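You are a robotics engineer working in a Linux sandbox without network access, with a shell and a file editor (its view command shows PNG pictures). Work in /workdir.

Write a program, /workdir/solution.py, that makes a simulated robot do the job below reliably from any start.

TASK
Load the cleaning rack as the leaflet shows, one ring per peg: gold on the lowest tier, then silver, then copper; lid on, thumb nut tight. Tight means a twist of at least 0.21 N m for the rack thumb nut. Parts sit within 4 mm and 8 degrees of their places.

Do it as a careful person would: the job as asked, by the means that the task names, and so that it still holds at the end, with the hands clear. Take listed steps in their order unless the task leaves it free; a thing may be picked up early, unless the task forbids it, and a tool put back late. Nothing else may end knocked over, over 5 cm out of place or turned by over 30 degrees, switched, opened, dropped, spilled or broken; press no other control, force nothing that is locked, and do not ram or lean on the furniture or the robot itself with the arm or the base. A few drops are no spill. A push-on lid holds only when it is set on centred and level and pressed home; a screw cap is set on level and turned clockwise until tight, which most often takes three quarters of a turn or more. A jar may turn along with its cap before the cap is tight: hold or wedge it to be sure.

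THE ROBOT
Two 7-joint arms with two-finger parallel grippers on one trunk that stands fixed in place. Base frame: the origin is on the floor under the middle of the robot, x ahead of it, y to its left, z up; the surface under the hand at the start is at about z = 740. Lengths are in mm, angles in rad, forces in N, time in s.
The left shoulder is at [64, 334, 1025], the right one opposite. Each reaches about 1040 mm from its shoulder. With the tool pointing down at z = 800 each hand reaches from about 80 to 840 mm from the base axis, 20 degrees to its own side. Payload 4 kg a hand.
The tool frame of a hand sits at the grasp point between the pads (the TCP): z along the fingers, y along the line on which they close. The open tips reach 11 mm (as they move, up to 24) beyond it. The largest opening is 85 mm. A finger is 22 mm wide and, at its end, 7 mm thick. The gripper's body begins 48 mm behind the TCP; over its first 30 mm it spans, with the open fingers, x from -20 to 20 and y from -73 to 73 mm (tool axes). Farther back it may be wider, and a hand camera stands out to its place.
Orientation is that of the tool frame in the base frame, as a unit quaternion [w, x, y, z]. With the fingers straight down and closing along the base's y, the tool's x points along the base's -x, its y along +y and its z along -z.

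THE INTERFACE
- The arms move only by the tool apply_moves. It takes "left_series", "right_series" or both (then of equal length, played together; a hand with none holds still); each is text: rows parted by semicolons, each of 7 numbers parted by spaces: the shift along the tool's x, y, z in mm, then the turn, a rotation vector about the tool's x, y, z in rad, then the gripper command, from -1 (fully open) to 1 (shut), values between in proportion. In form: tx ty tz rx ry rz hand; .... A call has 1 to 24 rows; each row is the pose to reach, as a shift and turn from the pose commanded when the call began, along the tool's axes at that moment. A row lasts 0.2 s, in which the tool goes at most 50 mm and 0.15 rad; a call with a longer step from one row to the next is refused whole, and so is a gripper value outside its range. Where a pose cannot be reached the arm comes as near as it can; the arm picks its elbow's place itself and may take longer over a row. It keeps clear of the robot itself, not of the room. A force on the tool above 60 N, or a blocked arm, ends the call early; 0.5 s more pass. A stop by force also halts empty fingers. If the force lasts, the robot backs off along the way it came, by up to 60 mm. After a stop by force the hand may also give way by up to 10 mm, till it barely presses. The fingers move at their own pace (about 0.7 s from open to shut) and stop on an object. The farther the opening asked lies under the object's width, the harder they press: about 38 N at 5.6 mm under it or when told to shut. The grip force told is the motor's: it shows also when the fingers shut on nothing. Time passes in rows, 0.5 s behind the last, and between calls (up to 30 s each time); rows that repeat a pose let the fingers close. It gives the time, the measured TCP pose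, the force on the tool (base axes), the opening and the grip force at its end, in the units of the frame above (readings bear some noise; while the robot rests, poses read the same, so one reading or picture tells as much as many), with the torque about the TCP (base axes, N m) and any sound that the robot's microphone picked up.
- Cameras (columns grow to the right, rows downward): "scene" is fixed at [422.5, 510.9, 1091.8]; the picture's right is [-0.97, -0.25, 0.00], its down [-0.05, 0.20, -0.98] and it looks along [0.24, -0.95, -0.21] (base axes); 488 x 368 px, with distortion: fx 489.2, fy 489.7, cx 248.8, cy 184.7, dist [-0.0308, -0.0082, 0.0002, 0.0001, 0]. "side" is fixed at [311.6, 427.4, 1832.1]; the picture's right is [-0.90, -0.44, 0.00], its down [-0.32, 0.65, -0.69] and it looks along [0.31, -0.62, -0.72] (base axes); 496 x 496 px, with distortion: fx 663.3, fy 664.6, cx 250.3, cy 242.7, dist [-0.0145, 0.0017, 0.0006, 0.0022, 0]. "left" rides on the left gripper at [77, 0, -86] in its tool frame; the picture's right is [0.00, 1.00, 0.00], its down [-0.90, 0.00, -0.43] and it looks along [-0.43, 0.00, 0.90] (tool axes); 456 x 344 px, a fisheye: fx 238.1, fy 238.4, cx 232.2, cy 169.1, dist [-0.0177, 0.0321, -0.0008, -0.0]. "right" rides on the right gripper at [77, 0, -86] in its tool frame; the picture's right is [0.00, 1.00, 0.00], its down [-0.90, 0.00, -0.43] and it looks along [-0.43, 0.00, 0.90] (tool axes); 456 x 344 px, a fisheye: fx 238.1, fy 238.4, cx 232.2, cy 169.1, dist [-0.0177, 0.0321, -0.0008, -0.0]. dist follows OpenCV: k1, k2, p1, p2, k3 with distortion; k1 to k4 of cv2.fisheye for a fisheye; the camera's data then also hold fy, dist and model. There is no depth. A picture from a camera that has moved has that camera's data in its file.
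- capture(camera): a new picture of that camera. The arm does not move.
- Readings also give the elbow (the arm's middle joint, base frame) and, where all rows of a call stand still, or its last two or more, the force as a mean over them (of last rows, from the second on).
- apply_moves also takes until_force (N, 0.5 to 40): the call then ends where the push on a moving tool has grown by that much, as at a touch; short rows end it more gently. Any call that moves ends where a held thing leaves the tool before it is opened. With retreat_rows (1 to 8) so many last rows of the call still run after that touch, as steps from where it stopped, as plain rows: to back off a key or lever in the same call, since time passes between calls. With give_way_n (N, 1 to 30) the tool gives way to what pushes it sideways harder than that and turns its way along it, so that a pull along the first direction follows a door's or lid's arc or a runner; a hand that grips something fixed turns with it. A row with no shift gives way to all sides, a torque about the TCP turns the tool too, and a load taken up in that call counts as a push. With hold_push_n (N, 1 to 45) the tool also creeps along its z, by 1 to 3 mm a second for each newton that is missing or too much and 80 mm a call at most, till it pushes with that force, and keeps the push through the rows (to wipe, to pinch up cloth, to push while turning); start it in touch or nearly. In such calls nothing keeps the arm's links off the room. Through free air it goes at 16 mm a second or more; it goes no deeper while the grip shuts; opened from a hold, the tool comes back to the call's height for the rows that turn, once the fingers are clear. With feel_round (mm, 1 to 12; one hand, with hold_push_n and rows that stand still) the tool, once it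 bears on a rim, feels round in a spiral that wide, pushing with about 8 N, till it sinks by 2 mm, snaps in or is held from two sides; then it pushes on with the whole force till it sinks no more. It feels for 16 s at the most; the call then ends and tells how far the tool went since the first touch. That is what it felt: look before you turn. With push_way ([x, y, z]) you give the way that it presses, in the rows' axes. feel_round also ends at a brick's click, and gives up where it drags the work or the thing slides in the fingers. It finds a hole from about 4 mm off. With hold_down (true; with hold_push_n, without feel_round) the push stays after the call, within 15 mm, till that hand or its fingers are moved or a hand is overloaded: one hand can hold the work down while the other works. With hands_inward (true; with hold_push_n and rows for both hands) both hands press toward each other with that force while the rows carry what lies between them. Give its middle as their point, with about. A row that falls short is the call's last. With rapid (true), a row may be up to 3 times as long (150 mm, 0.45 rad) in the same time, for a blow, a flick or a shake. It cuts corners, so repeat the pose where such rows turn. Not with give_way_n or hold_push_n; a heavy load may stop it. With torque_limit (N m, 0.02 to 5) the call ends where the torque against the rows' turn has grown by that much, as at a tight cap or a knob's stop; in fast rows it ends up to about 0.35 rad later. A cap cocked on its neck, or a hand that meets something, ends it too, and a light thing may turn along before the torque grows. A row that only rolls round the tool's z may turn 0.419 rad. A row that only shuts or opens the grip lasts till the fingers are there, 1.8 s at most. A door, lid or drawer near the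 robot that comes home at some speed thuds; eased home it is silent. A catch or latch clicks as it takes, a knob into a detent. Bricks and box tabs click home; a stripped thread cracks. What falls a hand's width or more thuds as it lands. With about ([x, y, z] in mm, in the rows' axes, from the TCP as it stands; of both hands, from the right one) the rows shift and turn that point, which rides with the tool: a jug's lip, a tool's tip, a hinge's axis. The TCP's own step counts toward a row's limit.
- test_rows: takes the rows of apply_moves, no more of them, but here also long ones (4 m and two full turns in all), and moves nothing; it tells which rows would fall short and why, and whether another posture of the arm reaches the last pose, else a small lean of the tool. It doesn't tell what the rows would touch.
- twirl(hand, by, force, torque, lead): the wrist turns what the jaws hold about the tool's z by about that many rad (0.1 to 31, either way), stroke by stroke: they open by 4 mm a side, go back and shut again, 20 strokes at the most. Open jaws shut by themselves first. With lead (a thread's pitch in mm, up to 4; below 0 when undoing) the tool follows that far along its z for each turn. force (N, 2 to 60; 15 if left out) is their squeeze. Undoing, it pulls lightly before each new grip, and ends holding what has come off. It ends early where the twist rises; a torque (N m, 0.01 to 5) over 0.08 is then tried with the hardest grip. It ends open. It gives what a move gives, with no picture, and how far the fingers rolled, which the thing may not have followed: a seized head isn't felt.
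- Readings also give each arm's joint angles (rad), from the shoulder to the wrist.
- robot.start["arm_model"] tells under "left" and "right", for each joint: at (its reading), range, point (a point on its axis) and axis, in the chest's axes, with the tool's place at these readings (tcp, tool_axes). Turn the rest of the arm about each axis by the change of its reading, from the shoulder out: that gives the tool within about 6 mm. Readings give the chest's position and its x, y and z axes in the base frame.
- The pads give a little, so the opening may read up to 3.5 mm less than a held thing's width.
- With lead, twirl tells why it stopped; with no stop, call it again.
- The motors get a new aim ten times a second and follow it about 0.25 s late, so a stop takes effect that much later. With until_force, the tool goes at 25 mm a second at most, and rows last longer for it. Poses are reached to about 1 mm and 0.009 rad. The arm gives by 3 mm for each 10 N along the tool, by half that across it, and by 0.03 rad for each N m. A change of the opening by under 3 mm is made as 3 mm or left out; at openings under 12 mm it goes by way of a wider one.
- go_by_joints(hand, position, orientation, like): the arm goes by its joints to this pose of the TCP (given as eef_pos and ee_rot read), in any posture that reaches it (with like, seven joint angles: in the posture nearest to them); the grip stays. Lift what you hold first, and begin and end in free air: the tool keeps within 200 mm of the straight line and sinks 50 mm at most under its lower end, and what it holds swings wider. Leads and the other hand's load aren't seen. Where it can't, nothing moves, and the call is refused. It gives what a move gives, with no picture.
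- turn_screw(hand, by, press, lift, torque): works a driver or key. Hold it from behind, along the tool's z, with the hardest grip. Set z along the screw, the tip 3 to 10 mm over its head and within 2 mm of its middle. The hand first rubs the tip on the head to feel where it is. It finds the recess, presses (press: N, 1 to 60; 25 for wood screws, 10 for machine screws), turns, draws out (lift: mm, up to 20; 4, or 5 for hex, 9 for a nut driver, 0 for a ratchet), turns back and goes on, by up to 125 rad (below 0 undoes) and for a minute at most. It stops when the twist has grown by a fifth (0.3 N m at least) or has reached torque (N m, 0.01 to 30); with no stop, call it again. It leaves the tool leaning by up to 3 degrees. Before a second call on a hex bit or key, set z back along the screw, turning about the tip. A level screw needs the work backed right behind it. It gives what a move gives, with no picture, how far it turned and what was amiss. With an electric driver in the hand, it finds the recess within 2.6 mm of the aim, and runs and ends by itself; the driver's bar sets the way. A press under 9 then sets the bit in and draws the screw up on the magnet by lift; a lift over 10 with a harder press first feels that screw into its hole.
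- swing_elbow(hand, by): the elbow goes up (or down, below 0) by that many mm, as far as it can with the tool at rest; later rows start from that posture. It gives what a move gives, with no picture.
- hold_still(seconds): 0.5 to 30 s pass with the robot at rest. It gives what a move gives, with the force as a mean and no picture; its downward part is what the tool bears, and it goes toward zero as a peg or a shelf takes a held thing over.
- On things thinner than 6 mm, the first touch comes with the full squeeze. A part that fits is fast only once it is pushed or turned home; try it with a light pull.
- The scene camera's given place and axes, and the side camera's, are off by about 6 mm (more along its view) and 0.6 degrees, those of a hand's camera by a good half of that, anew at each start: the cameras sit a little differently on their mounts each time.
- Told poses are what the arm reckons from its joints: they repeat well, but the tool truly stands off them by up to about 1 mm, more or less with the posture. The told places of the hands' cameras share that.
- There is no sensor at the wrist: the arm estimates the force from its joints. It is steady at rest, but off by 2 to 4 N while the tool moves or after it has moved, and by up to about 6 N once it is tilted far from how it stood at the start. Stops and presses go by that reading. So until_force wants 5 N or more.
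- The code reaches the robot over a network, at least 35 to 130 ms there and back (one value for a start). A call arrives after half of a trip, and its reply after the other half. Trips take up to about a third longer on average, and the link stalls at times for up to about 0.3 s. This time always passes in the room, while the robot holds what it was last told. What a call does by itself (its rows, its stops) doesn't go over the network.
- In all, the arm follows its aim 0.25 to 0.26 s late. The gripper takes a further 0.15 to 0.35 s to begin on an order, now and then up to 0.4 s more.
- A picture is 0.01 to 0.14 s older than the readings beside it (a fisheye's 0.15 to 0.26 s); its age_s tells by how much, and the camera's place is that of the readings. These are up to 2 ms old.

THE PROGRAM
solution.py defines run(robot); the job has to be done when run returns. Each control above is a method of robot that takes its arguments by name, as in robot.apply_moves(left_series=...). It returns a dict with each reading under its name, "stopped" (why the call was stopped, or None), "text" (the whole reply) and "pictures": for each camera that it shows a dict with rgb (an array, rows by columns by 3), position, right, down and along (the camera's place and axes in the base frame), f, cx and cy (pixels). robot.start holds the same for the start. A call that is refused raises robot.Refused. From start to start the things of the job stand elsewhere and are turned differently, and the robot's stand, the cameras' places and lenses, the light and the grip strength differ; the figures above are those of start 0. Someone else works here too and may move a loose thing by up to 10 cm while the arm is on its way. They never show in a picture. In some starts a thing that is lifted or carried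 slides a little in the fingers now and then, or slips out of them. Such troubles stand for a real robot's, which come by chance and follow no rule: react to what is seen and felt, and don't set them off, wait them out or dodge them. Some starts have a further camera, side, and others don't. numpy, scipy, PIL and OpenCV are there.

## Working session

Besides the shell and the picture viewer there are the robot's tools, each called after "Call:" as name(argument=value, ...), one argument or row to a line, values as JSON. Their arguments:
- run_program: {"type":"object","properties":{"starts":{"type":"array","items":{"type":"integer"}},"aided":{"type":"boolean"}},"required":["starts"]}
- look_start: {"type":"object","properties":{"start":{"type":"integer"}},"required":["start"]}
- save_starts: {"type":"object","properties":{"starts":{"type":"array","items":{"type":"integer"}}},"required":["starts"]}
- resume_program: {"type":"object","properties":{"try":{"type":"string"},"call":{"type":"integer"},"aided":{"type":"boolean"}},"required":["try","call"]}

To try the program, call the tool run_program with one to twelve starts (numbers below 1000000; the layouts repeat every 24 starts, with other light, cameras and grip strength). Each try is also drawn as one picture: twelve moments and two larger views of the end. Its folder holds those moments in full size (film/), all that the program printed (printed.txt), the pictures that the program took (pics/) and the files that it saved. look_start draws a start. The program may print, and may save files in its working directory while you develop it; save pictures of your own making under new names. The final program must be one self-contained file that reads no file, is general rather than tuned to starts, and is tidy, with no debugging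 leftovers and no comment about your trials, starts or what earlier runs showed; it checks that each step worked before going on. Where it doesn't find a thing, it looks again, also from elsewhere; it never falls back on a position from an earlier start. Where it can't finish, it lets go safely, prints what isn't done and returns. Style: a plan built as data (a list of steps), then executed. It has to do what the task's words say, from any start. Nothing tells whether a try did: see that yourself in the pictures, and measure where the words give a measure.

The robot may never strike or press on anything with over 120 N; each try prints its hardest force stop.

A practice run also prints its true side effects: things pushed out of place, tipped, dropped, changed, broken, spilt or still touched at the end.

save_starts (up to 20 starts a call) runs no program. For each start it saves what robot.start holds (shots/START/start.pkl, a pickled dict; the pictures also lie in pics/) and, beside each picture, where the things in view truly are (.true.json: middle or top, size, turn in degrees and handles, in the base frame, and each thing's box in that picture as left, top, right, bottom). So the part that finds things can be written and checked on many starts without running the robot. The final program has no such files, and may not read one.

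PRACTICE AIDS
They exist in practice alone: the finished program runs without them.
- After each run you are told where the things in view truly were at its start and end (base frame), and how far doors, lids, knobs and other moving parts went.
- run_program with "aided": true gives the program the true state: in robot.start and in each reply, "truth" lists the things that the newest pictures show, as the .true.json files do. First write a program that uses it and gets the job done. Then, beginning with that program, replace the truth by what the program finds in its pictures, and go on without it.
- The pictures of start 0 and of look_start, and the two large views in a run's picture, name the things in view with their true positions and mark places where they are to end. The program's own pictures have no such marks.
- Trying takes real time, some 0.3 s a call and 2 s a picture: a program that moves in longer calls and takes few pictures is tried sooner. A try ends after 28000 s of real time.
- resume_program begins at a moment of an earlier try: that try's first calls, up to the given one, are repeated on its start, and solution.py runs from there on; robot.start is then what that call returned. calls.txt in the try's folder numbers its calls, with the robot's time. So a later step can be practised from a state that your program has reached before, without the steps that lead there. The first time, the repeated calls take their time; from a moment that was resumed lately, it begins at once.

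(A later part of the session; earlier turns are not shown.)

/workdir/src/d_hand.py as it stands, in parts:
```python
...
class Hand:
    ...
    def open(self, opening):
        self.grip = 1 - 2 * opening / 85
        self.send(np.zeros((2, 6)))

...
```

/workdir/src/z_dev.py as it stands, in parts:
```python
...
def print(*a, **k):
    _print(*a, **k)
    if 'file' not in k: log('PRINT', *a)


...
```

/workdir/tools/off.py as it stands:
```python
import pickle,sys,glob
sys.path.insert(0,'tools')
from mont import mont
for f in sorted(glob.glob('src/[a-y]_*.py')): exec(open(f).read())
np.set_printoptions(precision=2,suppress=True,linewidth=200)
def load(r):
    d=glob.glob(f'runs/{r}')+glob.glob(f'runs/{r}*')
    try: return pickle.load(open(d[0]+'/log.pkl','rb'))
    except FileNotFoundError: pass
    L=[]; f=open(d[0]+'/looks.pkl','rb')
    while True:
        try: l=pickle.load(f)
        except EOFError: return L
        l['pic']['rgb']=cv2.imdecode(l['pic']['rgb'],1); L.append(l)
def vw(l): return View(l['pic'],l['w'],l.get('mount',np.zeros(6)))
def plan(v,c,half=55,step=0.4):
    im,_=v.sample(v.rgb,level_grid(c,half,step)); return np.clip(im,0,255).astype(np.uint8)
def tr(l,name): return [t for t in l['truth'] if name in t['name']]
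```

Call:
run_program(
  starts=[73114,158207,240981,319556,402733,487690,561245,648019,720388,805462,893127,976504],
  aided=false,
)

```text
start 73114: the program ran to its end; ended at 1401 s after 910 calls; force stops 0; side effects: none; picture: runs/050_start73114/film.png
truly, at the start (base frame, mm): cleaning rack stand middle [722.0, -375.0, 807.0], turned -140.0 degrees; peg tier middle [560.0, -605.0, 756.0], turned 54.0 degrees; plain gold ring middle [640.0, -178.0, 760.0], turned -90.0 degrees; plain gold ring middle [695.0, -282.0, 760.0], turned -90.0 degrees; plain gold ring middle [750.0, -230.0, 760.0], turned -90.0 degrees; peg tier middle [705.0, -545.0, 756.0], turned -65.0 degrees; plain silver ring middle [640.0, -230.0, 760.0], turned -90.0 degrees; plain silver ring middle [695.0, -178.0, 760.0], turned -90.0 degrees; plain silver ring middle [750.0, -282.0, 760.0], turned -90.0 degrees; peg tier middle [820.0, -545.0, 756.0], turned -40.0 degrees; plain copper ring middle [640.0, -282.0, 760.0], turned -90.0 degrees; plain copper ring middle [695.0, -230.0, 760.0], turned -90.0 degrees; plain copper ring middle [750.0, -178.0, 760.0], turned -90.0 degrees; rack lid middle [587.0, -404.0, 749.0], turned -96.0 degrees; rack thumb nut middle [547.0, -273.0, 749.0], turned -131.0 degrees; rouge bar middle [585.0, -65.0, 767.0], turned -96.0 degrees
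truly, at the end (base frame, mm): cleaning rack stand middle [729.0, -375.0, 807.0], turned 141.0 degrees; peg tier middle [728.0, -375.0, 829.0], turned -114.0 degrees; plain gold ring middle [753.0, -356.0, 759.0], turned 131.0 degrees; plain gold ring middle [733.0, -407.0, 759.0], turned 3.0 degrees; plain gold ring middle [700.0, -364.0, 759.0], turned -113.0 degrees; peg tier middle [729.0, -375.0, 767.0], turned 126.0 degrees; plain silver ring middle [754.0, -357.0, 790.0], turned 134.0 degrees; plain silver ring middle [732.0, -407.0, 790.0], turned 11.0 degrees; plain silver ring middle [700.0, -363.0, 790.0], turned -70.0 degrees; peg tier middle [729.0, -375.0, 798.0], turned 125.0 degrees; plain copper ring middle [699.0, -363.0, 821.0], turned -159.0 degrees; plain copper ring middle [732.0, -406.0, 821.0], turned 9.0 degrees; plain copper ring middle [752.0, -357.0, 821.0], turned 81.0 degrees; rack lid middle [728.0, -375.0, 853.0], turned -175.0 degrees; rack thumb nut middle [729.0, -375.0, 871.0], turned 96.0 degrees; rouge bar middle [585.0, -65.0, 767.0], turned -96.0 degrees
thumb nut tight: not yet (the check failed)
The rack is loaded and the nut took 0.30 N m.

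start 158207: the program ran to its end; ended at 904 s after 457 calls; force stops 0; side effects: none; picture: runs/050_start158207/film.png
truly, at the start (base frame, mm): cleaning rack stand middle [775.0, -344.0, 807.0], turned -90.0 degrees; peg tier middle [552.0, -505.0, 756.0], turned 139.0 degrees; plain gold ring middle [640.0, -128.0, 760.0], turned -90.0 degrees; plain gold ring middle [695.0, -232.0, 760.0], turned -90.0 degrees; plain gold ring middle [751.0, -181.0, 760.0], turned -89.0 degrees; peg tier middle [699.0, -497.0, 756.0], turned -67.0 degrees; plain silver ring middle [639.0, -180.0, 760.0], turned -89.0 degrees; plain silver ring middle [695.0, -128.0, 760.0], turned -90.0 degrees; plain silver ring middle [750.0, -232.0, 760.0], turned -90.0 degrees; peg tier middle [820.0, -495.0, 756.0], turned -40.0 degrees; plain copper ring middle [641.0, -233.0, 760.0], turned -92.0 degrees; plain copper ring middle [695.0, -180.0, 760.0], turned -90.0 degrees; plain copper ring middle [750.0, -128.0, 760.0], turned -90.0 degrees; rack lid middle [653.0, -348.0, 749.0], turned -77.0 degrees; rack thumb nut middle [577.0, -248.0, 749.0], turned -73.0 degrees; transformer cover middle [565.0, -670.0, 766.0], turned -90.0 degrees
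truly, at the end (base frame, mm): cleaning rack stand middle [744.0, -346.0, 807.0], turned -91.0 degrees; peg tier middle [744.0, -347.0, 829.0], turned 88.0 degrees; plain gold ring middle [775.0, -349.0, 759.0], turned 39.0 degrees; plain gold ring middle [730.0, -319.0, 759.0], turned -155.0 degrees; plain gold ring middle [727.0, -372.0, 759.0], turned -80.0 degrees; peg tier middle [744.0, -346.0, 798.0], turned -152.0 degrees; plain silver ring middle [729.0, -319.0, 790.0], turned 160.0 degrees; plain silver ring middle [727.0, -372.0, 790.0], turned -80.0 degrees; plain silver ring middle [775.0, -347.0, 790.0], turned 87.0 degrees; peg tier middle [744.0, -347.0, 767.0], turned 87.0 degrees; plain copper ring middle [775.0, -348.0, 821.0], turned 83.0 degrees; plain copper ring middle [728.0, -319.0, 821.0], turned 164.0 degrees; plain copper ring middle [727.0, -373.0, 821.0], turned -79.0 degrees; rack lid middle [744.0, -347.0, 853.0], turned -93.0 degrees; rack thumb nut middle [744.0, -346.0, 871.0], turned -110.0 degrees; transformer cover middle [565.0, -670.0, 766.0], turned -90.0 degrees
The rack is loaded and the nut took 0.33 N m.

start 240981: the program ran to its end; ended at 883 s after 465 calls; force stops 0; side effects: none; picture: runs/050_start240981/film.png
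truly, at the start (base frame, mm): cleaning rack stand middle [763.0, -345.0, 807.0], turned -150.0 degrees; peg tier middle [583.0, -482.0, 756.0], turned 0.0 degrees; plain gold ring middle [639.0, -127.0, 760.0], turned -86.0 degrees; plain gold ring middle [695.0, -232.0, 760.0], turned -90.0 degrees; plain gold ring middle [750.0, -180.0, 760.0], turned -90.0 degrees; peg tier middle [705.0, -495.0, 756.0], turned -65.0 degrees; plain silver ring middle [640.0, -180.0, 760.0], turned -90.0 degrees; plain silver ring middle [695.0, -128.0, 760.0], turned -90.0 degrees; plain silver ring middle [750.0, -232.0, 760.0], turned -90.0 degrees; peg tier middle [820.0, -495.0, 756.0], turned -40.0 degrees; plain copper ring middle [640.0, -232.0, 760.0], turned -90.0 degrees; plain copper ring middle [695.0, -180.0, 760.0], turned -90.0 degrees; plain copper ring middle [750.0, -128.0, 760.0], turned -90.0 degrees; rack lid middle [532.0, -121.0, 749.0], turned -170.0 degrees; rack thumb nut middle [651.0, -307.0, 749.0], turned -121.0 degrees; rouge bar middle [585.0, -15.0, 767.0], turned -96.0 degrees
truly, at the end (base frame, mm): cleaning rack stand middle [744.0, -346.0, 807.0], turned -153.0 degrees; peg tier middle [744.0, -347.0, 829.0], turned -153.0 degrees; plain gold ring middle [775.0, -348.0, 759.0], turned 41.0 degrees; plain gold ring middle [726.0, -372.0, 759.0], turned -36.0 degrees; plain gold ring middle [731.0, -319.0, 759.0], turned 159.0 degrees; peg tier middle [744.0, -347.0, 798.0], turned -153.0 degrees; plain silver ring middle [730.0, -320.0, 790.0], turned -150.0 degrees; plain silver ring middle [776.0, -347.0, 790.0], turned 40.0 degrees; plain silver ring middle [727.0, -373.0, 790.0], turned -32.0 degrees; peg tier middle [744.0,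 -347.0, 767.0], turned -155.0 degrees; plain copper ring middle [776.0, -348.0, 821.0], turned 40.0 degrees; plain copper ring middle [731.0, -319.0, 821.0], turned 159.0 degrees; plain copper ring middle [727.0, -373.0, 821.0], turned -79.0 degrees; rack lid middle [744.0, -347.0, 853.0], turned 146.0 degrees; rack thumb nut middle [744.0, -346.0, 871.0], turned -148.0 degrees; transformer cover middle [565.0, -670.0, 766.0], turned -90.0 degrees
The rack is loaded and the nut took 0.31 N m.

start 319556: the program ran to its end; ended at 894 s after 462 calls; force stops 0; side effects: none; picture: runs/050_start319556/film.png
truly, at the start (base frame, mm): cleaning rack stand middle [772.0, -447.0, 807.0], turned -108.0 degrees; peg tier middle [576.0, -623.0, 756.0], turned 6.0 degrees; plain gold ring middle [640.0, -228.0, 760.0], turned -90.0 degrees; plain gold ring middle [695.0, -332.0, 760.0], turned -90.0 degrees; plain gold ring middle [750.0, -280.0, 760.0], turned -90.0 degrees; peg tier middle [705.0, -595.0, 756.0], turned -65.0 degrees; plain silver ring middle [640.0, -280.0, 760.0], turned -90.0 degrees; plain silver ring middle [695.0, -228.0, 760.0], turned -90.0 degrees; plain silver ring middle [750.0, -332.0, 760.0], turned -90.0 degrees; peg tier middle [820.0, -595.0, 756.0], turned -40.0 degrees; plain copper ring middle [640.0, -332.0, 760.0], turned -90.0 degrees; plain copper ring middle [695.0, -280.0, 760.0], turned -90.0 degrees; plain copper ring middle [750.0, -228.0, 760.0], turned -90.0 degrees; rack lid middle [633.0, -448.0, 749.0], turned 149.0 degrees; rack thumb nut middle [552.0, -277.0, 749.0], turned -99.0 degrees; rouge bar middle [585.0, -115.0, 767.0], turned -96.0 degrees
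truly, at the end (base frame, mm): cleaning rack stand middle [736.0, -434.0, 807.0], turned -111.0 degrees; peg tier middle [737.0, -434.0, 829.0], turned -48.0 degrees; plain gold ring middle [768.0, -440.0, 759.0], turned 82.0 degrees; plain gold ring middle [728.0, -403.0, 759.0], turned -167.0 degrees; plain gold ring middle [716.0, -456.0, 759.0], turned -43.0 degrees; peg tier middle [737.0, -434.0, 798.0], turned -165.0 degrees; plain silver ring middle [767.0, -442.0, 790.0], turned 78.0 degrees; plain silver ring middle [728.0, -405.0, 790.0], turned -160.0 degrees; plain silver ring middle [714.0, -456.0, 790.0], turned -46.0 degrees; peg tier middle [737.0, -433.0, 767.0], turned -163.0 degrees; plain copper ring middle [766.0, -443.0, 821.0], turned 22.0 degrees; plain copper ring middle [730.0, -403.0, 821.0], turned 146.0 degrees; plain copper ring middle [714.0, -455.0, 821.0], turned -96.0 degrees; rack lid middle [737.0, -434.0, 853.0], turned 132.0 degrees; rack thumb nut middle [736.0, -434.0, 871.0], turned -139.0 degrees; rouge bar middle [585.0, -115.0, 767.0], turned -96.0 degrees
The rack is loaded and the nut took 0.32 N m.

start 402733: the program ran to its end; ended at 982 s after 522 calls; force stops 0; side effects: none; picture: runs/050_start402733/film.png
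truly, at the start (base frame, mm): cleaning rack stand middle [685.0, -404.0, 807.0], turned 157.0 degrees; peg tier middle [571.0, -584.0, 756.0], turned 18.0 degrees; plain gold ring middle [640.0, -178.0, 760.0], turned -90.0 degrees; plain gold ring middle [695.0, -282.0, 760.0], turned -90.0 degrees; plain gold ring middle [750.0, -230.0, 760.0], turned -90.0 degrees; peg tier middle [705.0, -545.0, 756.0], turned -65.0 degrees; plain silver ring middle [640.0, -230.0, 760.0], turned -90.0 degrees; plain silver ring middle [696.0, -177.0, 760.0], turned -93.0 degrees; plain silver ring middle [750.0, -282.0, 760.0], turned -90.0 degrees; peg tier middle [829.0, -559.0, 756.0], turned 3.0 degrees; plain copper ring middle [640.0, -282.0, 760.0], turned -90.0 degrees; plain copper ring middle [695.0, -230.0, 760.0], turned -90.0 degrees; plain copper ring middle [750.0, -178.0, 760.0], turned -90.0 degrees; rack lid middle [544.0, -221.0, 749.0], turned -165.0 degrees; rack thumb nut middle [808.0, -421.0, 749.0], turned -111.0 degrees; transformer cover middle [565.0, -720.0, 766.0], turned -90.0 degrees
truly, at the end (base frame, mm): cleaning rack stand middle [685.0, -392.0, 807.0], turned 157.0 degrees; peg tier middle [685.0, -392.0, 798.0], turned -154.0 degrees; plain gold ring middle [671.0, -363.0, 759.0], turned 154.0 degrees; plain gold ring middle [716.0, -395.0, 759.0], turned 81.0 degrees; plain gold ring middle [667.0, -416.0, 759.0], turned -33.0 degrees; peg tier middle [684.0, -392.0, 767.0], turned 84.0 degrees; plain silver ring middle [667.0, -417.0, 790.0], turned -28.0 degrees; plain silver ring middle [672.0, -364.0, 790.0], turned -153.0 degrees; plain silver ring middle [717.0, -395.0, 790.0], turned 131.0 degrees; peg tier middle [685.0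, -392.0, 829.0], turned 84.0 degrees; plain copper ring middle [672.0, -363.0, 821.0], turned -137.0 degrees; plain copper ring middle [717.0, -395.0, 821.0], turned 39.0 degrees; plain copper ring middle [667.0, -416.0, 821.0], turned -81.0 degrees; rack lid middle [685.0, -392.0, 853.0], turned 143.0 degrees; rack thumb nut middle [685.0, -392.0, 871.0], turned 150.0 degrees; rouge bar middle [585.0, -65.0, 767.0], turned -96.0 degrees
tier 3 on the rod: not yet (the tier is not where it was)
lid on: not yet (no loose lid can be taken)
The rack is loaded and the nut took 0.33 N m.

start 487690: the program ran to its end; ended at 898 s after 453 calls; force stops 0; side effects: none; picture: runs/050_start487690/film.png
truly, at the start (base frame, mm): cleaning rack stand middle [722.0, -375.0, 807.0], turned -140.0 degrees; peg tier middle [560.0, -605.0, 756.0], turned 54.0 degrees; plain gold ring middle [640.0, -178.0, 760.0], turned -90.0 degrees; plain gold ring middle [695.0, -282.0, 760.0], turned -90.0 degrees; plain gold ring middle [750.0, -230.0, 760.0], turned -90.0 degrees; peg tier middle [705.0, -545.0, 756.0], turned -65.0 degrees; plain silver ring middle [640.0, -230.0, 760.0], turned -90.0 degrees; plain silver ring middle [695.0, -178.0, 760.0], turned -90.0 degrees; plain silver ring middle [750.0, -282.0, 760.0], turned -90.0 degrees; peg tier middle [820.0, -545.0, 756.0], turned -40.0 degrees; plain copper ring middle [640.0, -282.0, 760.0], turned -90.0 degrees; plain copper ring middle [695.0, -230.0, 760.0], turned -90.0 degrees; plain copper ring middle [750.0, -178.0, 760.0], turned -90.0 degrees; rack lid middle [587.0, -404.0, 749.0], turned -96.0 degrees; rack thumb nut middle [547.0, -273.0, 749.0], turned -131.0 degrees;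 transformer cover middle [565.0, -720.0, 766.0], turned -90.0 degrees
truly, at the end (base frame, mm): cleaning rack stand middle [719.0, -375.0, 807.0], turned -140.0 degrees; peg tier middle [719.0, -375.0, 829.0], turned -35.0 degrees; plain gold ring middle [702.0, -401.0, 759.0], turned -82.0 degrees; plain gold ring middle [751.0, -377.0, 759.0], turned 83.0 degrees; plain gold ring middle [707.0, -347.0, 759.0], turned -155.0 degrees; peg tier middle [719.0, -375.0, 767.0], turned -155.0 degrees; plain silver ring middle [707.0, -347.0, 790.0], turned -154.0 degrees; plain silver ring middle [751.0, -377.0, 790.0], turned 38.0 degrees; plain silver ring middle [701.0, -400.0, 790.0], turned 10.0 degrees; peg tier middle [719.0, -375.0, 798.0], turned -155.0 degrees; plain copper ring middle [750.0, -377.0, 821.0], turned 86.0 degrees; plain copper ring middle [701.0, -400.0, 821.0], turned -38.0 degrees; plain copper ring middle [707.0, -348.0, 821.0], turned 161.0 degrees; rack lid middle [719.0, -375.0, 853.0], turned -96.0 degrees; rack thumb nut middle [719.0, -375.0, 871.0], turned -166.0 degrees; rouge bar middle [585.0, -65.0, 767.0], turned -96.0 degrees
The rack is loaded and the nut took 0.30 N m.

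start 561245: the program ran to its end; ended at 936 s after 487 calls; force stops 0; side effects: none; picture: runs/050_start561245/film.png
truly, at the start (base frame, mm): cleaning rack stand middle [690.0, -449.0, 807.0], turned -8.0 degrees; peg tier middle [567.0, -646.0, 756.0], turned -51.0 degrees; plain gold ring middle [640.0, -228.0, 760.0], turned -90.0 degrees; plain gold ring middle [695.0, -332.0, 760.0], turned -90.0 degrees; plain gold ring middle [750.0, -280.0, 760.0], turned -90.0 degrees; peg tier middle [808.0, -469.0, 756.0], turned -90.0 degrees; plain silver ring middle [640.0, -280.0, 760.0], turned -90.0 degrees; plain silver ring middle [695.0, -228.0, 760.0], turned -90.0 degrees; plain silver ring middle [750.0, -332.0, 760.0], turned -90.0 degrees; peg tier middle [762.0, -648.0, 756.0], turned 20.0 degrees; plain copper ring middle [640.0, -332.0, 760.0], turned -90.0 degrees; plain copper ring middle [695.0, -279.0, 760.0], turned -88.0 degrees; plain copper ring middle [751.0, -229.0, 760.0], turned -87.0 degrees; rack lid middle [570.0, -448.0, 749.0], turned 6.0 degrees; rack thumb nut middle [565.0, -236.0, 749.0], turned 60.0 degrees; rouge bar middle [585.0, -115.0, 767.0], turned -96.0 degrees
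truly, at the end (base frame, mm): cleaning rack stand middle [695.0, -452.0, 807.0], turned -10.0 degrees; peg tier middle [695.0, -452.0, 798.0], turned -163.0 degrees; plain gold ring middle [726.0, -459.0, 759.0], turned 82.0 degrees; plain gold ring middle [686.0, -422.0, 759.0], turned -167.0 degrees; plain gold ring middle [673.0, -474.0, 759.0], turned -42.0 degrees; peg tier middle [695.0, -452.0, 767.0], turned -163.0 degrees; plain silver ring middle [673.0, -475.0, 790.0], turned -43.0 degrees; plain silver ring middle [726.0, -458.0, 790.0], turned 29.0 degrees; plain silver ring middle [686.0, -422.0, 790.0], turned -118.0 degrees; peg tier middle [695.0, -452.0, 829.0], turned -163.0 degrees; plain copper ring middle [687.0, -422.0, 821.0], turned -163.0 degrees; plain copper ring middle [674.0, -474.0, 821.0], turned -90.0 degrees; plain copper ring middle [727.0, -458.0, 821.0], turned 36.0 degrees; rack lid middle [695.0, -452.0, 853.0], turned 17.0 degrees; rack thumb nut middle [695.0, -452.0, 871.0], turned 4.0 degrees; rouge bar middle [585.0, -115.0, 767.0], turned -96.0 degrees
tier 3 on the rod: not yet (the tier is not where it was)
The rack is loaded and the nut took 0.32 N m.

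start 648019: the program ran to its end; ended at 877 s after 466 calls; force stops 0; side effects: none; picture: runs/050_start648019/film.png
truly, at the start (base frame, mm): cleaning rack stand middle [741.0, -376.0, 807.0], turned -146.0 degrees; peg tier middle [572.0, -550.0, 756.0], turned 101.0 degrees; plain gold ring middle [640.0, -178.0, 760.0], turned -90.0 degrees; plain gold ring middle [695.0, -282.0, 760.0], turned -90.0 degrees; plain gold ring middle [750.0, -230.0, 760.0], turned -90.0 degrees; peg tier middle [702.0, -530.0, 756.0], turned -74.0 degrees; plain silver ring middle [640.0, -230.0, 760.0], turned -90.0 degrees; plain silver ring middle [695.0, -178.0, 760.0], turned -90.0 degrees; plain silver ring middle [750.0, -282.0, 760.0], turned -90.0 degrees; peg tier middle [820.0, -545.0, 756.0], turned -40.0 degrees; plain copper ring middle [640.0, -283.0, 760.0], turned -68.0 degrees; plain copper ring middle [695.0, -230.0, 760.0], turned -90.0 degrees; plain copper ring middle [750.0, -178.0, 760.0], turned -90.0 degrees; rack lid middle [564.0, -411.0, 749.0], turned 40.0 degrees; rack thumb nut middle [841.0, -240.0, 749.0], turned -119.0 degrees; transformer cover middle [565.0, -720.0, 766.0], turned -90.0 degrees
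truly, at the end (base frame, mm): cleaning rack stand middle [743.0, -372.0, 807.0], turned -144.0 degrees; peg tier middle [744.0, -373.0, 829.0], turned -150.0 degrees; plain gold ring middle [727.0, -399.0, 759.0], turned -28.0 degrees; plain gold ring middle [775.0, -374.0, 759.0], turned 85.0 degrees; plain gold ring middle [729.0, -346.0, 759.0], turned -150.0 degrees; peg tier middle [744.0, -372.0, 767.0], turned 89.0 degrees; plain silver ring middle [727.0, -399.0, 790.0], turned -32.0 degrees; plain silver ring middle [775.0, -374.0, 790.0], turned 95.0 degrees; plain silver ring middle [728.0, -346.0, 790.0], turned -106.0 degrees; peg tier middle [744.0, -372.0, 798.0], turned 89.0 degrees; plain copper ring middle [728.0, -345.0, 821.0], turned -173.0 degrees; plain copper ring middle [728.0, -399.0, 821.0], turned -75.0 degrees; plain copper ring middle [776.0, -373.0, 821.0], turned 45.0 degrees; rack lid middle [744.0, -372.0, 853.0], turned 30.0 degrees; rack thumb nut middle [743.0, -372.0, 871.0], turned -152.0 degrees; rouge bar middle [585.0, -65.0, 767.0], turned -96.0 degrees
The rack is loaded and the nut took 0.32 N m.

start 720388: the program ran to its end; ended at 967 s after 507 calls; force stops 0; side effects: none; picture: runs/050_start720388/film.png
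truly, at the start (base frame, mm): cleaning rack stand middle [782.0, -315.0, 807.0], turned 100.0 degrees; peg tier middle [539.0, -540.0, 756.0], turned 131.0 degrees; plain gold ring middle [640.0, -128.0, 760.0], turned -90.0 degrees; plain gold ring middle [695.0, -232.0, 760.0], turned -90.0 degrees; plain gold ring middle [730.0, -176.0, 756.0], turned -93.0 degrees; peg tier middle [687.0, -446.0, 756.0], turned -72.0 degrees; plain silver ring middle [640.0, -180.0, 760.0], turned -90.0 degrees; plain silver ring middle [695.0, -128.0, 760.0], turned -90.0 degrees; plain silver ring middle [750.0, -232.0, 760.0], turned -90.0 degrees; peg tier middle [820.0, -495.0, 756.0], turned -40.0 degrees; plain copper ring middle [640.0, -232.0, 760.0], turned -90.0 degrees; plain copper ring middle [695.0, -180.0, 760.0], turned -90.0 degrees; plain copper ring middle [750.0, -128.0, 760.0], turned -90.0 degrees; rack lid middle [538.0, -312.0, 749.0], turned -62.0 degrees; rack thumb nut middle [551.0, -196.0, 749.0], turned 115.0 degrees; rouge bar middle [585.0, -15.0, 767.0], turned -96.0 degrees
truly, at the end (base frame, mm): cleaning rack stand middle [742.0, -325.0, 807.0], turned 98.0 degrees; peg tier middle [742.0, -326.0, 798.0], turned -33.0 degrees; plain gold ring middle [727.0, -353.0, 759.0], turned -79.0 degrees; plain gold ring middle [774.0, -327.0, 759.0], turned 87.0 degrees; plain gold ring middle [728.0, -299.0, 759.0], turned -138.0 degrees; peg tier middle [742.0, -326.0, 767.0], turned 89.0 degrees; plain silver ring middle [726.0, -351.0, 790.0], turned -78.0 degrees; plain silver ring middle [774.0, -328.0, 790.0], turned 40.0 degrees; plain silver ring middle [729.0, -298.0, 790.0], turned -111.0 degrees; peg tier middle [743.0, -325.0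, 829.0], turned -154.0 degrees; plain copper ring middle [729.0, -297.0, 821.0], turned 149.0 degrees; plain copper ring middle [774.0, -328.0, 821.0], turned 84.0 degrees; plain copper ring middle [725.0, -351.0, 821.0], turned -81.0 degrees; rack lid middle [742.0, -325.0, 853.0], turned -95.0 degrees; rack thumb nut middle [742.0, -325.0, 871.0], turned 63.0 degrees; transformer cover middle [565.0, -670.0, 766.0], turned -90.0 degrees
tier 3 on the rod: not yet (the tier is not where it was)
The rack is loaded and the nut took 0.32 N m.

start 805462: the program ran to its end; ended at 931 s after 497 calls; force stops 0; side effects: none; picture: runs/050_start805462/film.png
truly, at the start (base frame, mm): cleaning rack stand middle [771.0, -347.0, 807.0], turned 54.0 degrees; peg tier middle [554.0, -510.0, 756.0], turned -104.0 degrees; plain gold ring middle [640.0, -128.0, 760.0], turned -90.0 degrees; plain gold ring middle [695.0, -232.0, 760.0], turned -90.0 degrees; plain gold ring middle [749.0, -181.0, 760.0], turned -86.0 degrees; peg tier middle [682.0, -507.0, 756.0], turned -80.0 degrees; plain silver ring middle [640.0, -180.0, 760.0], turned -90.0 degrees; plain silver ring middle [695.0, -127.0, 760.0], turned -85.0 degrees; plain silver ring middle [750.0, -232.0, 760.0], turned -90.0 degrees; peg tier middle [813.0, -519.0, 756.0], turned -35.0 degrees; plain copper ring middle [640.0, -232.0, 760.0], turned -90.0 degrees; plain copper ring middle [695.0, -181.0, 760.0], turned -87.0 degrees; plain copper ring middle [750.0, -128.0, 760.0], turned -90.0 degrees; rack lid middle [585.0, -378.0, 749.0], turned 150.0 degrees; rack thumb nut middle [532.0, -201.0, 749.0], turned -17.0 degrees; rouge bar middle [585.0, -15.0, 767.0], turned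 -96.0 degrees
truly, at the end (base frame, mm): cleaning rack stand middle [740.0, -353.0, 807.0], turned 51.0 degrees; peg tier middle [740.0, -353.0, 829.0], turned 88.0 degrees; plain gold ring middle [772.0, -355.0, 759.0], turned 38.0 degrees; plain gold ring middle [727.0, -325.0, 759.0], turned -156.0 degrees; plain gold ring middle [723.0, -378.0, 759.0], turned -28.0 degrees; peg tier middle [740.0, -353.0, 798.0], turned 88.0 degrees; plain silver ring middle [722.0, -380.0, 790.0], turned -29.0 degrees; plain silver ring middle [726.0, -326.0, 790.0], turned -153.0 degrees; plain silver ring middle [771.0, -355.0, 790.0], turned 84.0 degrees; peg tier middle [740.0, -353.0, 767.0], turned -155.0 degrees; plain copper ring middle [771.0, -355.0, 821.0], turned 37.0 degrees; plain copper ring middle [723.0, -379.0, 821.0], turned -78.0 degrees; plain copper ring middle [725.0, -326.0, 821.0], turned 165.0 degrees; rack lid middle [740.0, -353.0, 853.0], turned 147.0 degrees; rack thumb nut middle [740.0, -353.0, 871.0], turned -63.0 degrees; transformer cover middle [565.0, -670.0, 766.0], turned -90.0 degrees
lid on: not yet (the grip missed)
The rack is loaded and the nut took 0.29 N m.

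start 893127: the program ran to its end; ended at 939 s after 521 calls; force stops 0; side effects: rr knob on the floor; picture: runs/050_start893127/film.png
truly, at the start (base frame, mm): cleaning rack stand middle [743.0, -402.0, 807.0], turned -65.0 degrees; peg tier middle [558.0, -532.0, 756.0], turned 14.0 degrees; plain gold ring middle [640.0, -178.0, 760.0], turned -90.0 degrees; plain gold ring middle [695.0, -282.0, 760.0], turned -86.0 degrees; plain gold ring middle [750.0, -230.0, 760.0], turned -90.0 degrees; peg tier middle [690.0, -552.0, 756.0], turned -73.0 degrees; plain silver ring middle [640.0, -230.0, 760.0], turned -90.0 degrees; plain silver ring middle [695.0, -178.0, 760.0], turned -90.0 degrees; plain silver ring middle [750.0, -282.0, 760.0], turned -90.0 degrees; peg tier middle [820.0, -545.0, 756.0], turned -40.0 degrees; plain copper ring middle [640.0, -282.0, 760.0], turned -90.0 degrees; plain copper ring middle [695.0, -230.0, 760.0], turned -90.0 degrees; plain copper ring middle [749.0, -178.0, 760.0], turned -95.0 degrees; rack lid middle [558.0, -380.0, 749.0], turned 156.0 degrees; rack thumb nut middle [528.0, -172.0, 749.0], turned 179.0 degrees; transformer cover middle [565.0, -720.0, 766.0], turned -90.0 degrees
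truly, at the end (base frame, mm): cleaning rack stand middle [739.0, -400.0, 807.0], turned -67.0 degrees; peg tier middle [739.0, -400.0, 829.0], turned -38.0 degrees; plain gold ring middle [720.0, -424.0, 759.0], turned -85.0 degrees; plain gold ring middle [727.0, -371.0, 759.0], turned -158.0 degrees; plain gold ring middle [771.0, -404.0, 759.0], turned 84.0 degrees; peg tier middle [739.0, -400.0, 767.0], turned -157.0 degrees; plain silver ring middle [720.0, -426.0, 790.0], turned -36.0 degrees; plain silver ring middle [770.0, -402.0, 790.0], turned 85.0 degrees; plain silver ring middle [725.0, -372.0, 790.0], turned -154.0 degrees; peg tier middle [739.0, -400.0, 798.0], turned -156.0 degrees; plain copper ring middle [770.0, -403.0, 821.0], turned 36.0 degrees; plain copper ring middle [720.0, -425.0, 821.0], turned -85.0 degrees; plain copper ring middle [727.0, -371.0, 821.0], turned -168.0 degrees; rack lid middle [739.0, -400.0, 853.0], turned 143.0 degrees; rack thumb nut middle [-228.0, -1252.0, 9.0], turned -139.0 degrees; rouge bar middle [585.0, -65.0, 767.0], turned -96.0 degrees
camera calibrated: not yet (the tier is not where it was)
thumb nut on the rod: not yet (the check failed)
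thumb nut on the rod: not yet (no loose nut can be taken)
thumb nut on the rod: not yet (no loose nut can be taken)
thumb nut on the rod: not yet (no loose nut can be taken)
thumb nut on the rod: not yet (no loose nut can be taken)
thumb nut on the rod: not yet (no loose nut can be taken)
thumb nut on the rod: not yet (no loose nut can be taken)
thumb nut on the rod: not yet (there is no room for the rack)
Not done: thumb nut on the rod, thumb nut tight

start 976504: the program ran to its end; ended at 891 s after 468 calls; force stops 0; side effects: none; picture: runs/050_start976504/film.png
truly, at the start (base frame, mm): cleaning rack stand middle [750.0, -380.0, 807.0], turned 131.0 degrees; peg tier middle [570.0, -593.0, 756.0], turned 13.0 degrees; plain gold ring middle [640.0, -178.0, 760.0], turned -90.0 degrees; plain gold ring middle [695.0, -282.0, 760.0], turned -90.0 degrees; plain gold ring middle [750.0, -230.0, 760.0], turned -90.0 degrees; peg tier middle [704.0, -528.0, 756.0], turned -70.0 degrees; plain silver ring middle [640.0, -230.0, 760.0], turned -90.0 degrees; plain silver ring middle [695.0, -178.0, 760.0], turned -90.0 degrees; plain silver ring middle [750.0, -282.0, 760.0], turned -90.0 degrees; peg tier middle [820.0, -545.0, 756.0], turned -40.0 degrees; plain copper ring middle [640.0, -282.0, 760.0], turned -90.0 degrees; plain copper ring middle [695.0, -230.0, 760.0], turned -90.0 degrees; plain copper ring middle [750.0, -178.0, 760.0], turned -90.0 degrees; rack lid middle [566.0, -438.0, 749.0], turned -129.0 degrees; rack thumb nut middle [542.0, -268.0, 749.0], turned 109.0 degrees; rouge bar middle [585.0, -65.0, 767.0], turned -96.0 degrees
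truly, at the end (base frame, mm): cleaning rack stand middle [742.0, -377.0, 807.0], turned 129.0 degrees; peg tier middle [742.0, -376.0, 829.0], turned -40.0 degrees; plain gold ring middle [774.0, -380.0, 759.0], turned 87.0 degrees; plain gold ring middle [731.0, -349.0, 759.0], turned -159.0 degrees; plain gold ring middle [724.0, -401.0, 759.0], turned -35.0 degrees; peg tier middle [742.0, -377.0, 767.0], turned -156.0 degrees; plain silver ring middle [731.0, -348.0, 790.0], turned 155.0 degrees; plain silver ring middle [723.0, -400.0, 790.0], turned -35.0 degrees; plain silver ring middle [773.0, -381.0, 790.0], turned 127.0 degrees; peg tier middle [742.0, -377.0, 798.0], turned -159.0 degrees; plain copper ring middle [723.0, -400.0, 821.0], turned -96.0 degrees; plain copper ring middle [774.0, -381.0, 821.0], turned 36.0 degrees; plain copper ring middle [732.0, -347.0, 821.0], turned 157.0 degrees; rack lid middle [742.0, -376.0, 853.0], turned -99.0 degrees; rack thumb nut middle [742.0, -377.0, 871.0], turned 70.0 degrees; rouge bar middle [585.0, -65.0, 767.0], turned -96.0 degrees
The rack is loaded and the nut took 0.32 N m.
```

View /workdir/runs/050_start893127/film.png

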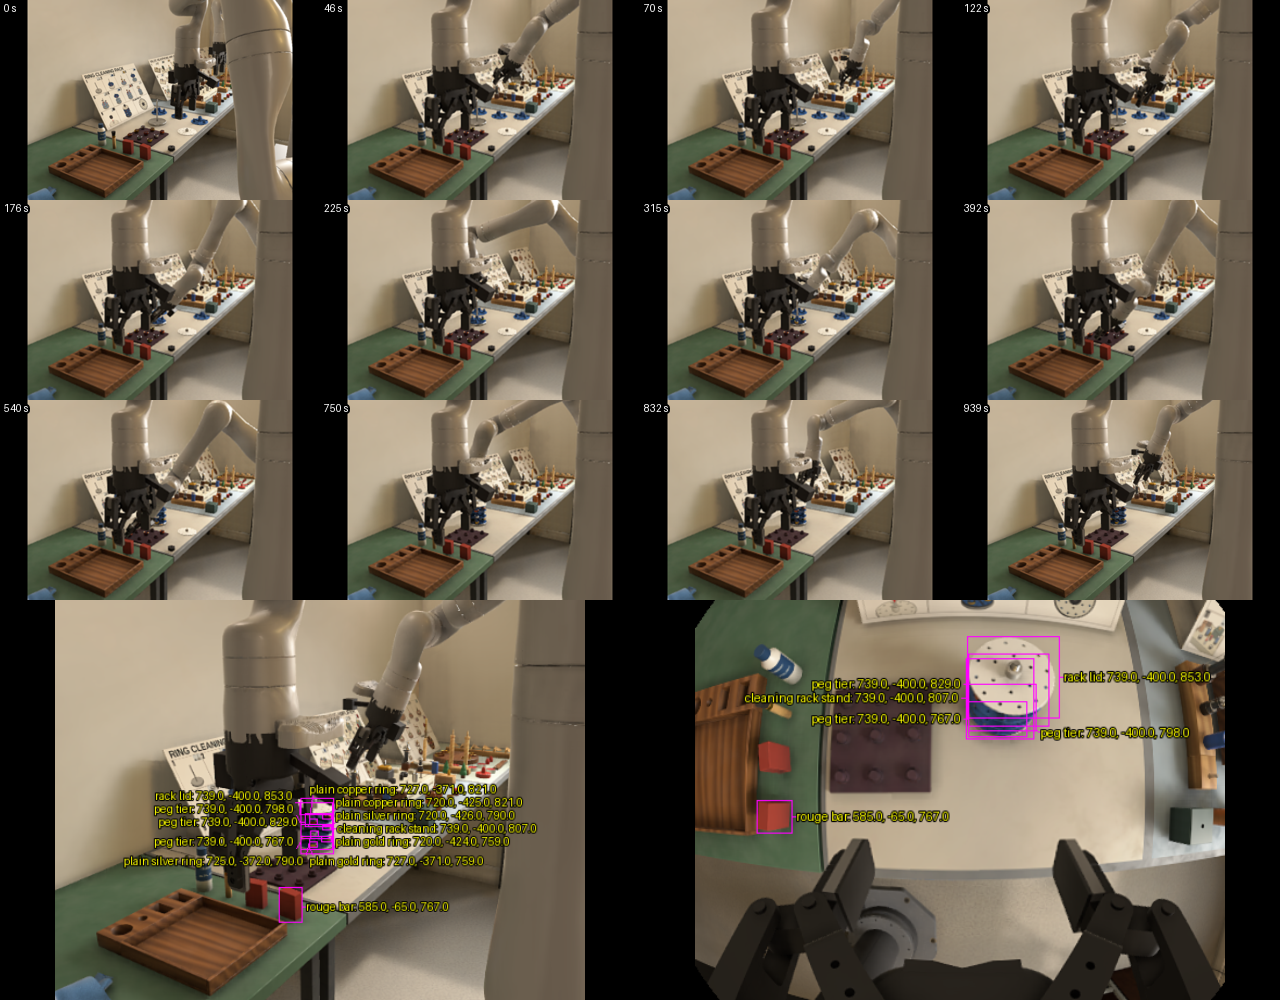

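```bash
cd /workdir && wc -l runs/050_start893127/calls.txt; ls runs/050_start893127/pics | wc -l; ls runs/050_start893127/pics | grep png | tr '\n' ' ' | cut -c1-3000; echo; sed -n 345,400p runs/050_start893127/calls.txt | cut -c1-200; cat tools/show.py
```

```text
521 runs/050_start893127/calls.txt
328
000_left.png 000_right.png 000_scene.png 000_side.png 006_right.png 008_right.png 011_right.png 014_right.png 016_right.png 018_right.png 022_right.png 027_right.png 034_right.png 037_right.png 039_right.png 041_right.png 044_right.png 046_right.png 049_right.png 052_right.png 058_right.png 063_right.png 068_right.png 073_right.png 076_right.png 079_right.png 081_right.png 083_right.png 086_right.png 088_right.png 090_right.png 094_right.png 102_right.png 104_right.png 113_right.png 115_right.png 119_right.png 125_right.png 129_right.png 135_right.png 137_right.png 141_right.png 147_right.png 151_right.png 157_right.png 162_right.png 171_right.png 173_right.png 176_right.png 183_right.png 187_right.png 192_right.png 194_right.png 198_right.png 204_right.png 206_right.png 214_right.png 216_right.png 220_right.png 226_right.png 229_right.png 235_right.png 237_right.png 240_right.png 247_right.png 250_right.png 256_right.png 260_right.png 271_right.png 273_right.png 276_right.png 283_right.png 286_right.png 292_right.png 294_right.png 297_right.png 303_right.png 305_right.png 309_right.png 314_right.png 316_right.png 319_right.png 326_right.png 329_right.png 334_right.png 336_right.png 340_right.png 346_right.png 349_right.png 354_right.png 359_right.png 367_right.png 369_right.png 372_right.png 379_right.png 382_right.png 389_right.png 391_right.png 395_right.png 401_right.png 403_right.png 411_right.png 413_right.png 417_right.png 423_right.png 425_right.png 431_right.png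 436_right.png 438_right.png 440_right.png 442_right.png 445_right.png 447_right.png 449_right.png 451_right.png 456_right.png 458_right.png 460_right.png 462_right.png 464_right.png 466_right.png 468_right.png 470_right.png 476_right.png 478_right.png 480_right.png 482_right.png 484_right.png 486_right.png 488_right.png 490_right.png 495_right.png 497_right.png 499_right.png 501_right.png 503_right.png 505_right.png 507_right.png 510_right.png 512_right.png 517_right.png 519_right.png 521_right.png 523_right.png 525_right.png 527_right.png 529_right.png 531_right.png 536_right.png 538_right.png 540_right.png 542_right.png 544_right.png 547_right.png 549_right.png 551_right.png 556_right.png 558_right.png 560_right.png 562_right.png 564_right.png 566_right.png 568_right.png 570_right.png 

345 664.9 s apply_moves
346 665.0 s capture
347 666.5 s apply_moves
348 672.9 s apply_moves
349 673.0 s capture
350 674.1 s apply_moves
351 676.5 s apply_moves
352 678.0 s apply_moves
353 679.9 s apply_moves
354 682.0 s apply_moves
355 682.1 s capture
356 684.0 s apply_moves
357 684.1 s capture
358 687.3 s apply_moves
359 692.3 s apply_moves
360 693.9 s apply_moves
361 695.7 s apply_moves
362 696.9 s apply_moves
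363 698.0 s apply_moves
364 699.8 s apply_moves
365 699.9 s capture
366 702.7 s apply_moves
367 702.8 s capture
368 704.3 s apply_moves
369 710.8 s apply_moves
370 710.9 s capture
371 711.9 s apply_moves
372 714.3 s apply_moves
373 716.4 s apply_moves
374 718.4 s apply_moves
375 720.6 s apply_moves
376 720.7 s capture
377 722.6 s apply_moves
378 722.8 s capture
379 725.5 s apply_moves
380 728.7 s apply_moves
381 730.3 s apply_moves
382 731.5 s apply_moves
383 733.3 s apply_moves
384 733.4 s capture
385 735.0 s apply_moves
386 736.5 s apply_moves
387 738.4 s go_by_joints
388 740.0 s apply_moves
389 740.1 s capture
390 742.2 s apply_moves
391 742.3 s capture
392 744.6 s apply_moves
393 744.7 s capture
394 747.3 s apply_moves
395 747.4 s capture
396 750.1 s apply_moves
397 750.2 s capture
398 752.9 s apply_moves
399 753.0 s capture
400 755.7 s apply_moves
"""show.py RUN:call[,call..] ... raw pictures taken at or next after these calls; C=crop"""
exec(open('tools/off.py').read())
import os
ims=[];lab=[]
for a in sys.argv[1:]:
    r,cs=a.split(':'); L=load(r)
    for c in cs.split(','):
        l=next(l for l in L if l['call']>=int(c)); im=l['pic']['rgb']
        if os.environ.get('C'): im=im[90:344,90:370]
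        ims.append(im); lab.append('%s #%d'%(r[4:],l['call']))
mont(ims,int(os.environ.get('N',3)),float(os.environ.get('S',1)),'view/m.png',lab)
```

```bash
cd /workdir && python3 - <<'E'
import cv2,json,numpy as np
R='runs/050_start893127/pics/'
ims=[]
for n in (411,413,417,423,425,431):
    im=cv2.imread(f'{R}{n}_right.png'); j=json.load(open(f'{R}{n}_right.json'))
    print(n,{k:(np.round(v,2).tolist() if not isinstance(v,str) else v) for k,v in j.items() if k in('position','along','time_s','age_s')})
    cv2.putText(im,str(n),(5,20),0,0.6,(0,255,255),2); ims.append(im)
cv2.imwrite('view/m.png',np.vstack([np.hstack(ims[:3]),np.hstack(ims[3:])]))
E
```

```text
411 {'position': [737.1, -397.7, 1045.7], 'along': [-0.23, 0.03, -0.97], 'age_s': 0.2}
413 {'position': [459.9, -193.5, 1054.8], 'along': [-0.01, 0.0, -1.0], 'age_s': 0.19}
417 {'position': [520.7, -172.1, 917.5], 'along': [0.24, 0.08, -0.97], 'age_s': 0.2}
423 {'position': [737.8, -398.8, 1044.2], 'along': [-0.23, 0.02, -0.97], 'age_s': 0.21}
425 {'position': [734.5, -397.1, 1060.7], 'along': [0.25, -0.02, -0.97], 'age_s': 0.18}
431 {'position': [737.4, -398.1, 1045.1], 'along': [-0.23, 0.03, -0.97], 'age_s': 0.2}
```

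View /workdir/view/m.png

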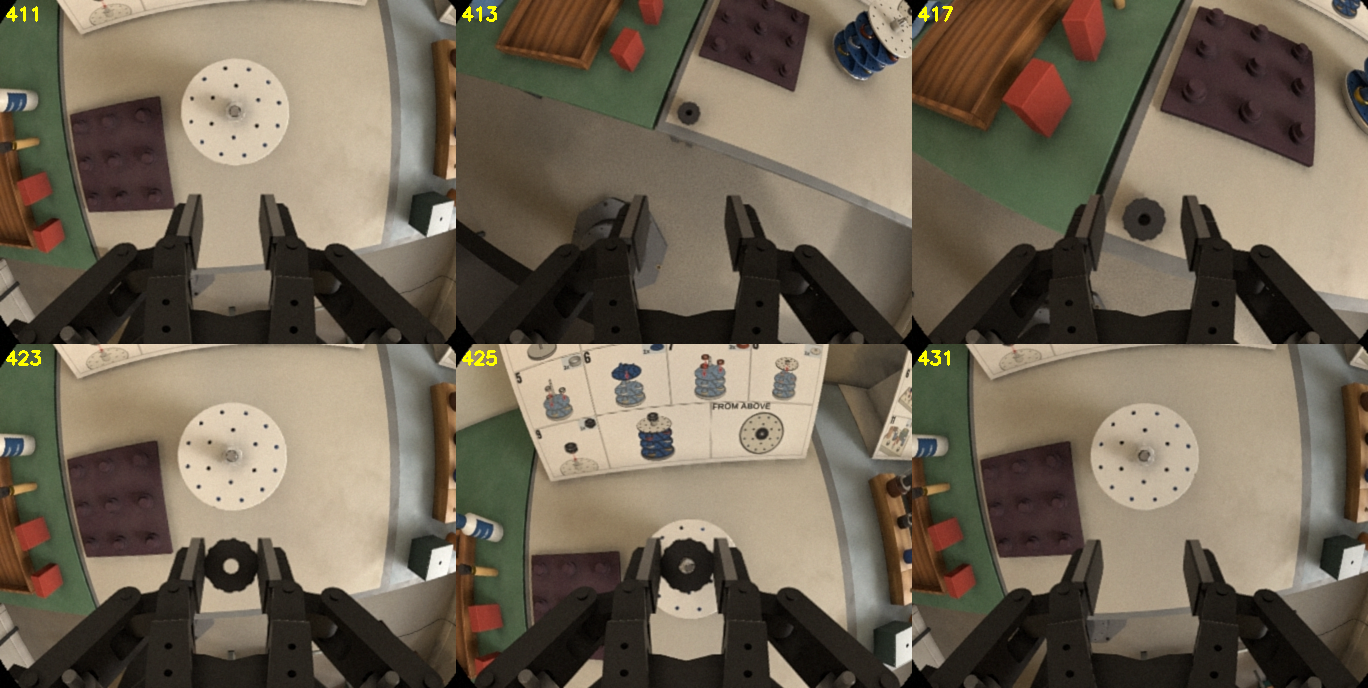

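```bash
cd /workdir && cat > solution.py <<'E'
def run(robot):
    print(robot.start['text'][:1500])
    for cam in ('right','side'):
        r=robot.capture(camera=cam)
        for t in r.get('truth',[]):
            if 'nut' in t['name'] or 'stand' in t['name'] or 'lid' in t['name']: print(cam,t)
E
```

```text
(no output)
```

Call:
resume_program(
  try="050_start893127",
  call=380,
  aided=true,
)

```text
start 893127: the program ran to its end; ended at 729 s after 2 calls; force stops 0; side effects: rr knob is still touched; picture: runs/051_start893127/film.png
truly, at the start (base frame, mm): cleaning rack stand middle [743.0, -402.0, 807.0], turned -65.0 degrees; peg tier middle [558.0, -532.0, 756.0], turned 14.0 degrees; plain gold ring middle [640.0, -178.0, 760.0], turned -90.0 degrees; plain gold ring middle [695.0, -282.0, 760.0], turned -86.0 degrees; plain gold ring middle [750.0, -230.0, 760.0], turned -90.0 degrees; peg tier middle [690.0, -552.0, 756.0], turned -73.0 degrees; plain silver ring middle [640.0, -230.0, 760.0], turned -90.0 degrees; plain silver ring middle [695.0, -178.0, 760.0], turned -90.0 degrees; plain silver ring middle [750.0, -282.0, 760.0], turned -90.0 degrees; peg tier middle [820.0, -545.0, 756.0], turned -40.0 degrees; plain copper ring middle [640.0, -282.0, 760.0], turned -90.0 degrees; plain copper ring middle [695.0, -230.0, 760.0], turned -90.0 degrees; plain copper ring middle [749.0, -178.0, 760.0], turned -95.0 degrees; rack lid middle [558.0, -380.0, 749.0], turned 156.0 degrees; rack thumb nut middle [528.0, -172.0, 749.0], turned 179.0 degrees; transformer cover middle [565.0, -720.0, 766.0], turned -90.0 degrees
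truly, at the end (base frame, mm): cleaning rack stand middle [739.0, -400.0, 807.0], turned -67.0 degrees; peg tier middle [739.0, -400.0, 829.0], turned -38.0 degrees; plain gold ring middle [720.0, -424.0, 759.0], turned -85.0 degrees; plain gold ring middle [727.0, -371.0, 759.0], turned -158.0 degrees; peg tier middle [739.0, -400.0, 767.0], turned -157.0 degrees; plain silver ring middle [720.0, -426.0, 790.0], turned -36.0 degrees; plain silver ring middle [770.0, -402.0, 790.0], turned 85.0 degrees; plain silver ring middle [725.0, -372.0, 790.0], turned -154.0 degrees; peg tier middle [739.0, -400.0, 798.0], turned -156.0 degrees; plain copper ring middle [770.0, -403.0, 821.0], turned 36.0 degrees; plain copper ring middle [720.0, -425.0, 821.0], turned -85.0 degrees; plain copper ring middle [727.0, -371.0, 821.0], turned -168.0 degrees; rack lid middle [739.0, -401.0, 853.0], turned 142.0 degrees; rack thumb nut middle [740.0, -400.0, 881.0], turned 154.0 degrees; rack leaflet middle [989.0, -395.0, 873.0], turned -90.0 degrees; ring brush middle [745.0, -65.0, 779.0], turned -90.0 degrees
clock: 728.7
left_eef_pos: [369.8, 279.9, 1030.4]
left_ee_rot: [0.0, 0.001, 1.0, 0.0]
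left_contact_force: [0.8, -1.0, -0.8]
left_moment: [-0.02, 0.07, -0.08]
left_gripper_width: 85.2
left_gripper_force: 0.1
left_joint angles: [0.237, 0.04, 0.086, 1.873, -0.003, 1.229, 2.991]
left_elbow: [78.0, 331.1, 1445.0]
right_eef_pos: [732.4, -399.3, 899.5]
right_ee_rot: [0.013, 0.939, -0.045, 0.34]
right_contact_force: [-1.0, -0.4, 0.1]
right_moment: [0.15, 0.28, 0.29]
right_gripper_width: 30.0
right_gripper_force: 37.9
right_joint angles: [-0.145, 0.654, -0.049, 1.7, 0.108, 0.094, -0.082]
right_elbow: [311.9, -372.1, 1359.1]
right joints allow a turn about the tool's z of: [4.189, -4.189]
chest position: [-0.0, -0.1, 1024.8]
chest axes: [[1.0, 0.0, 0.0], [0.0, 1.0, 0.0], [0.0, 0.0, 1.0]]
stopped in row 13 (right hand): the force on the tool changed by as much as was asked; the commanded pose now lies on the row's line, as far along as the tool got
right {'name': 'cleaning rack stand', 'centre': [739.0, -400.0, 807.0], 'size': [96.0, 96.0, 134.0], 'yaw': -67.0, 'tilt': 0, 'foot_top_z': [740.0, 874.0]}
right {'name': 'rack lid', 'centre': [739.0, -401.0, 853.0], 'size': [91.0, 91.0, 17.0], 'yaw': 142.0, 'tilt': 0, 'foot_top_z': [845.0, 862.0]}
right {'name': 'rack thumb nut', 'centre': [740.0, -400.0, 881.0], 'size': [30.0, 30.0, 18.0], 'yaw': 154.0, 'tilt': 1, 'foot_top_z': [872.0, 890.0]}
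side {'name': 'cleaning rack stand', 'centre': [739.0, -400.0, 807.0], 'size': [96.0, 96.0, 134.0], 'yaw': -67.0, 'tilt': 0, 'foot_top_z': [740.0, 874.0]}
side {'name': 'rack lid', 'centre': [739.0, -401.0, 853.0], 'size': [91.0, 91.0, 17.0], 'yaw': 142.0, 'tilt': 0, 'foot_top_z': [845.0, 862.0]}
side {'name': 'rack thumb nut', 'centre': [740.0, -400.0, 881.0], 'size': [30.0, 30.0, 18.0], 'yaw': 154.0, 'tilt': 1, 'foot_top_z': [872.0, 890.0]}
```

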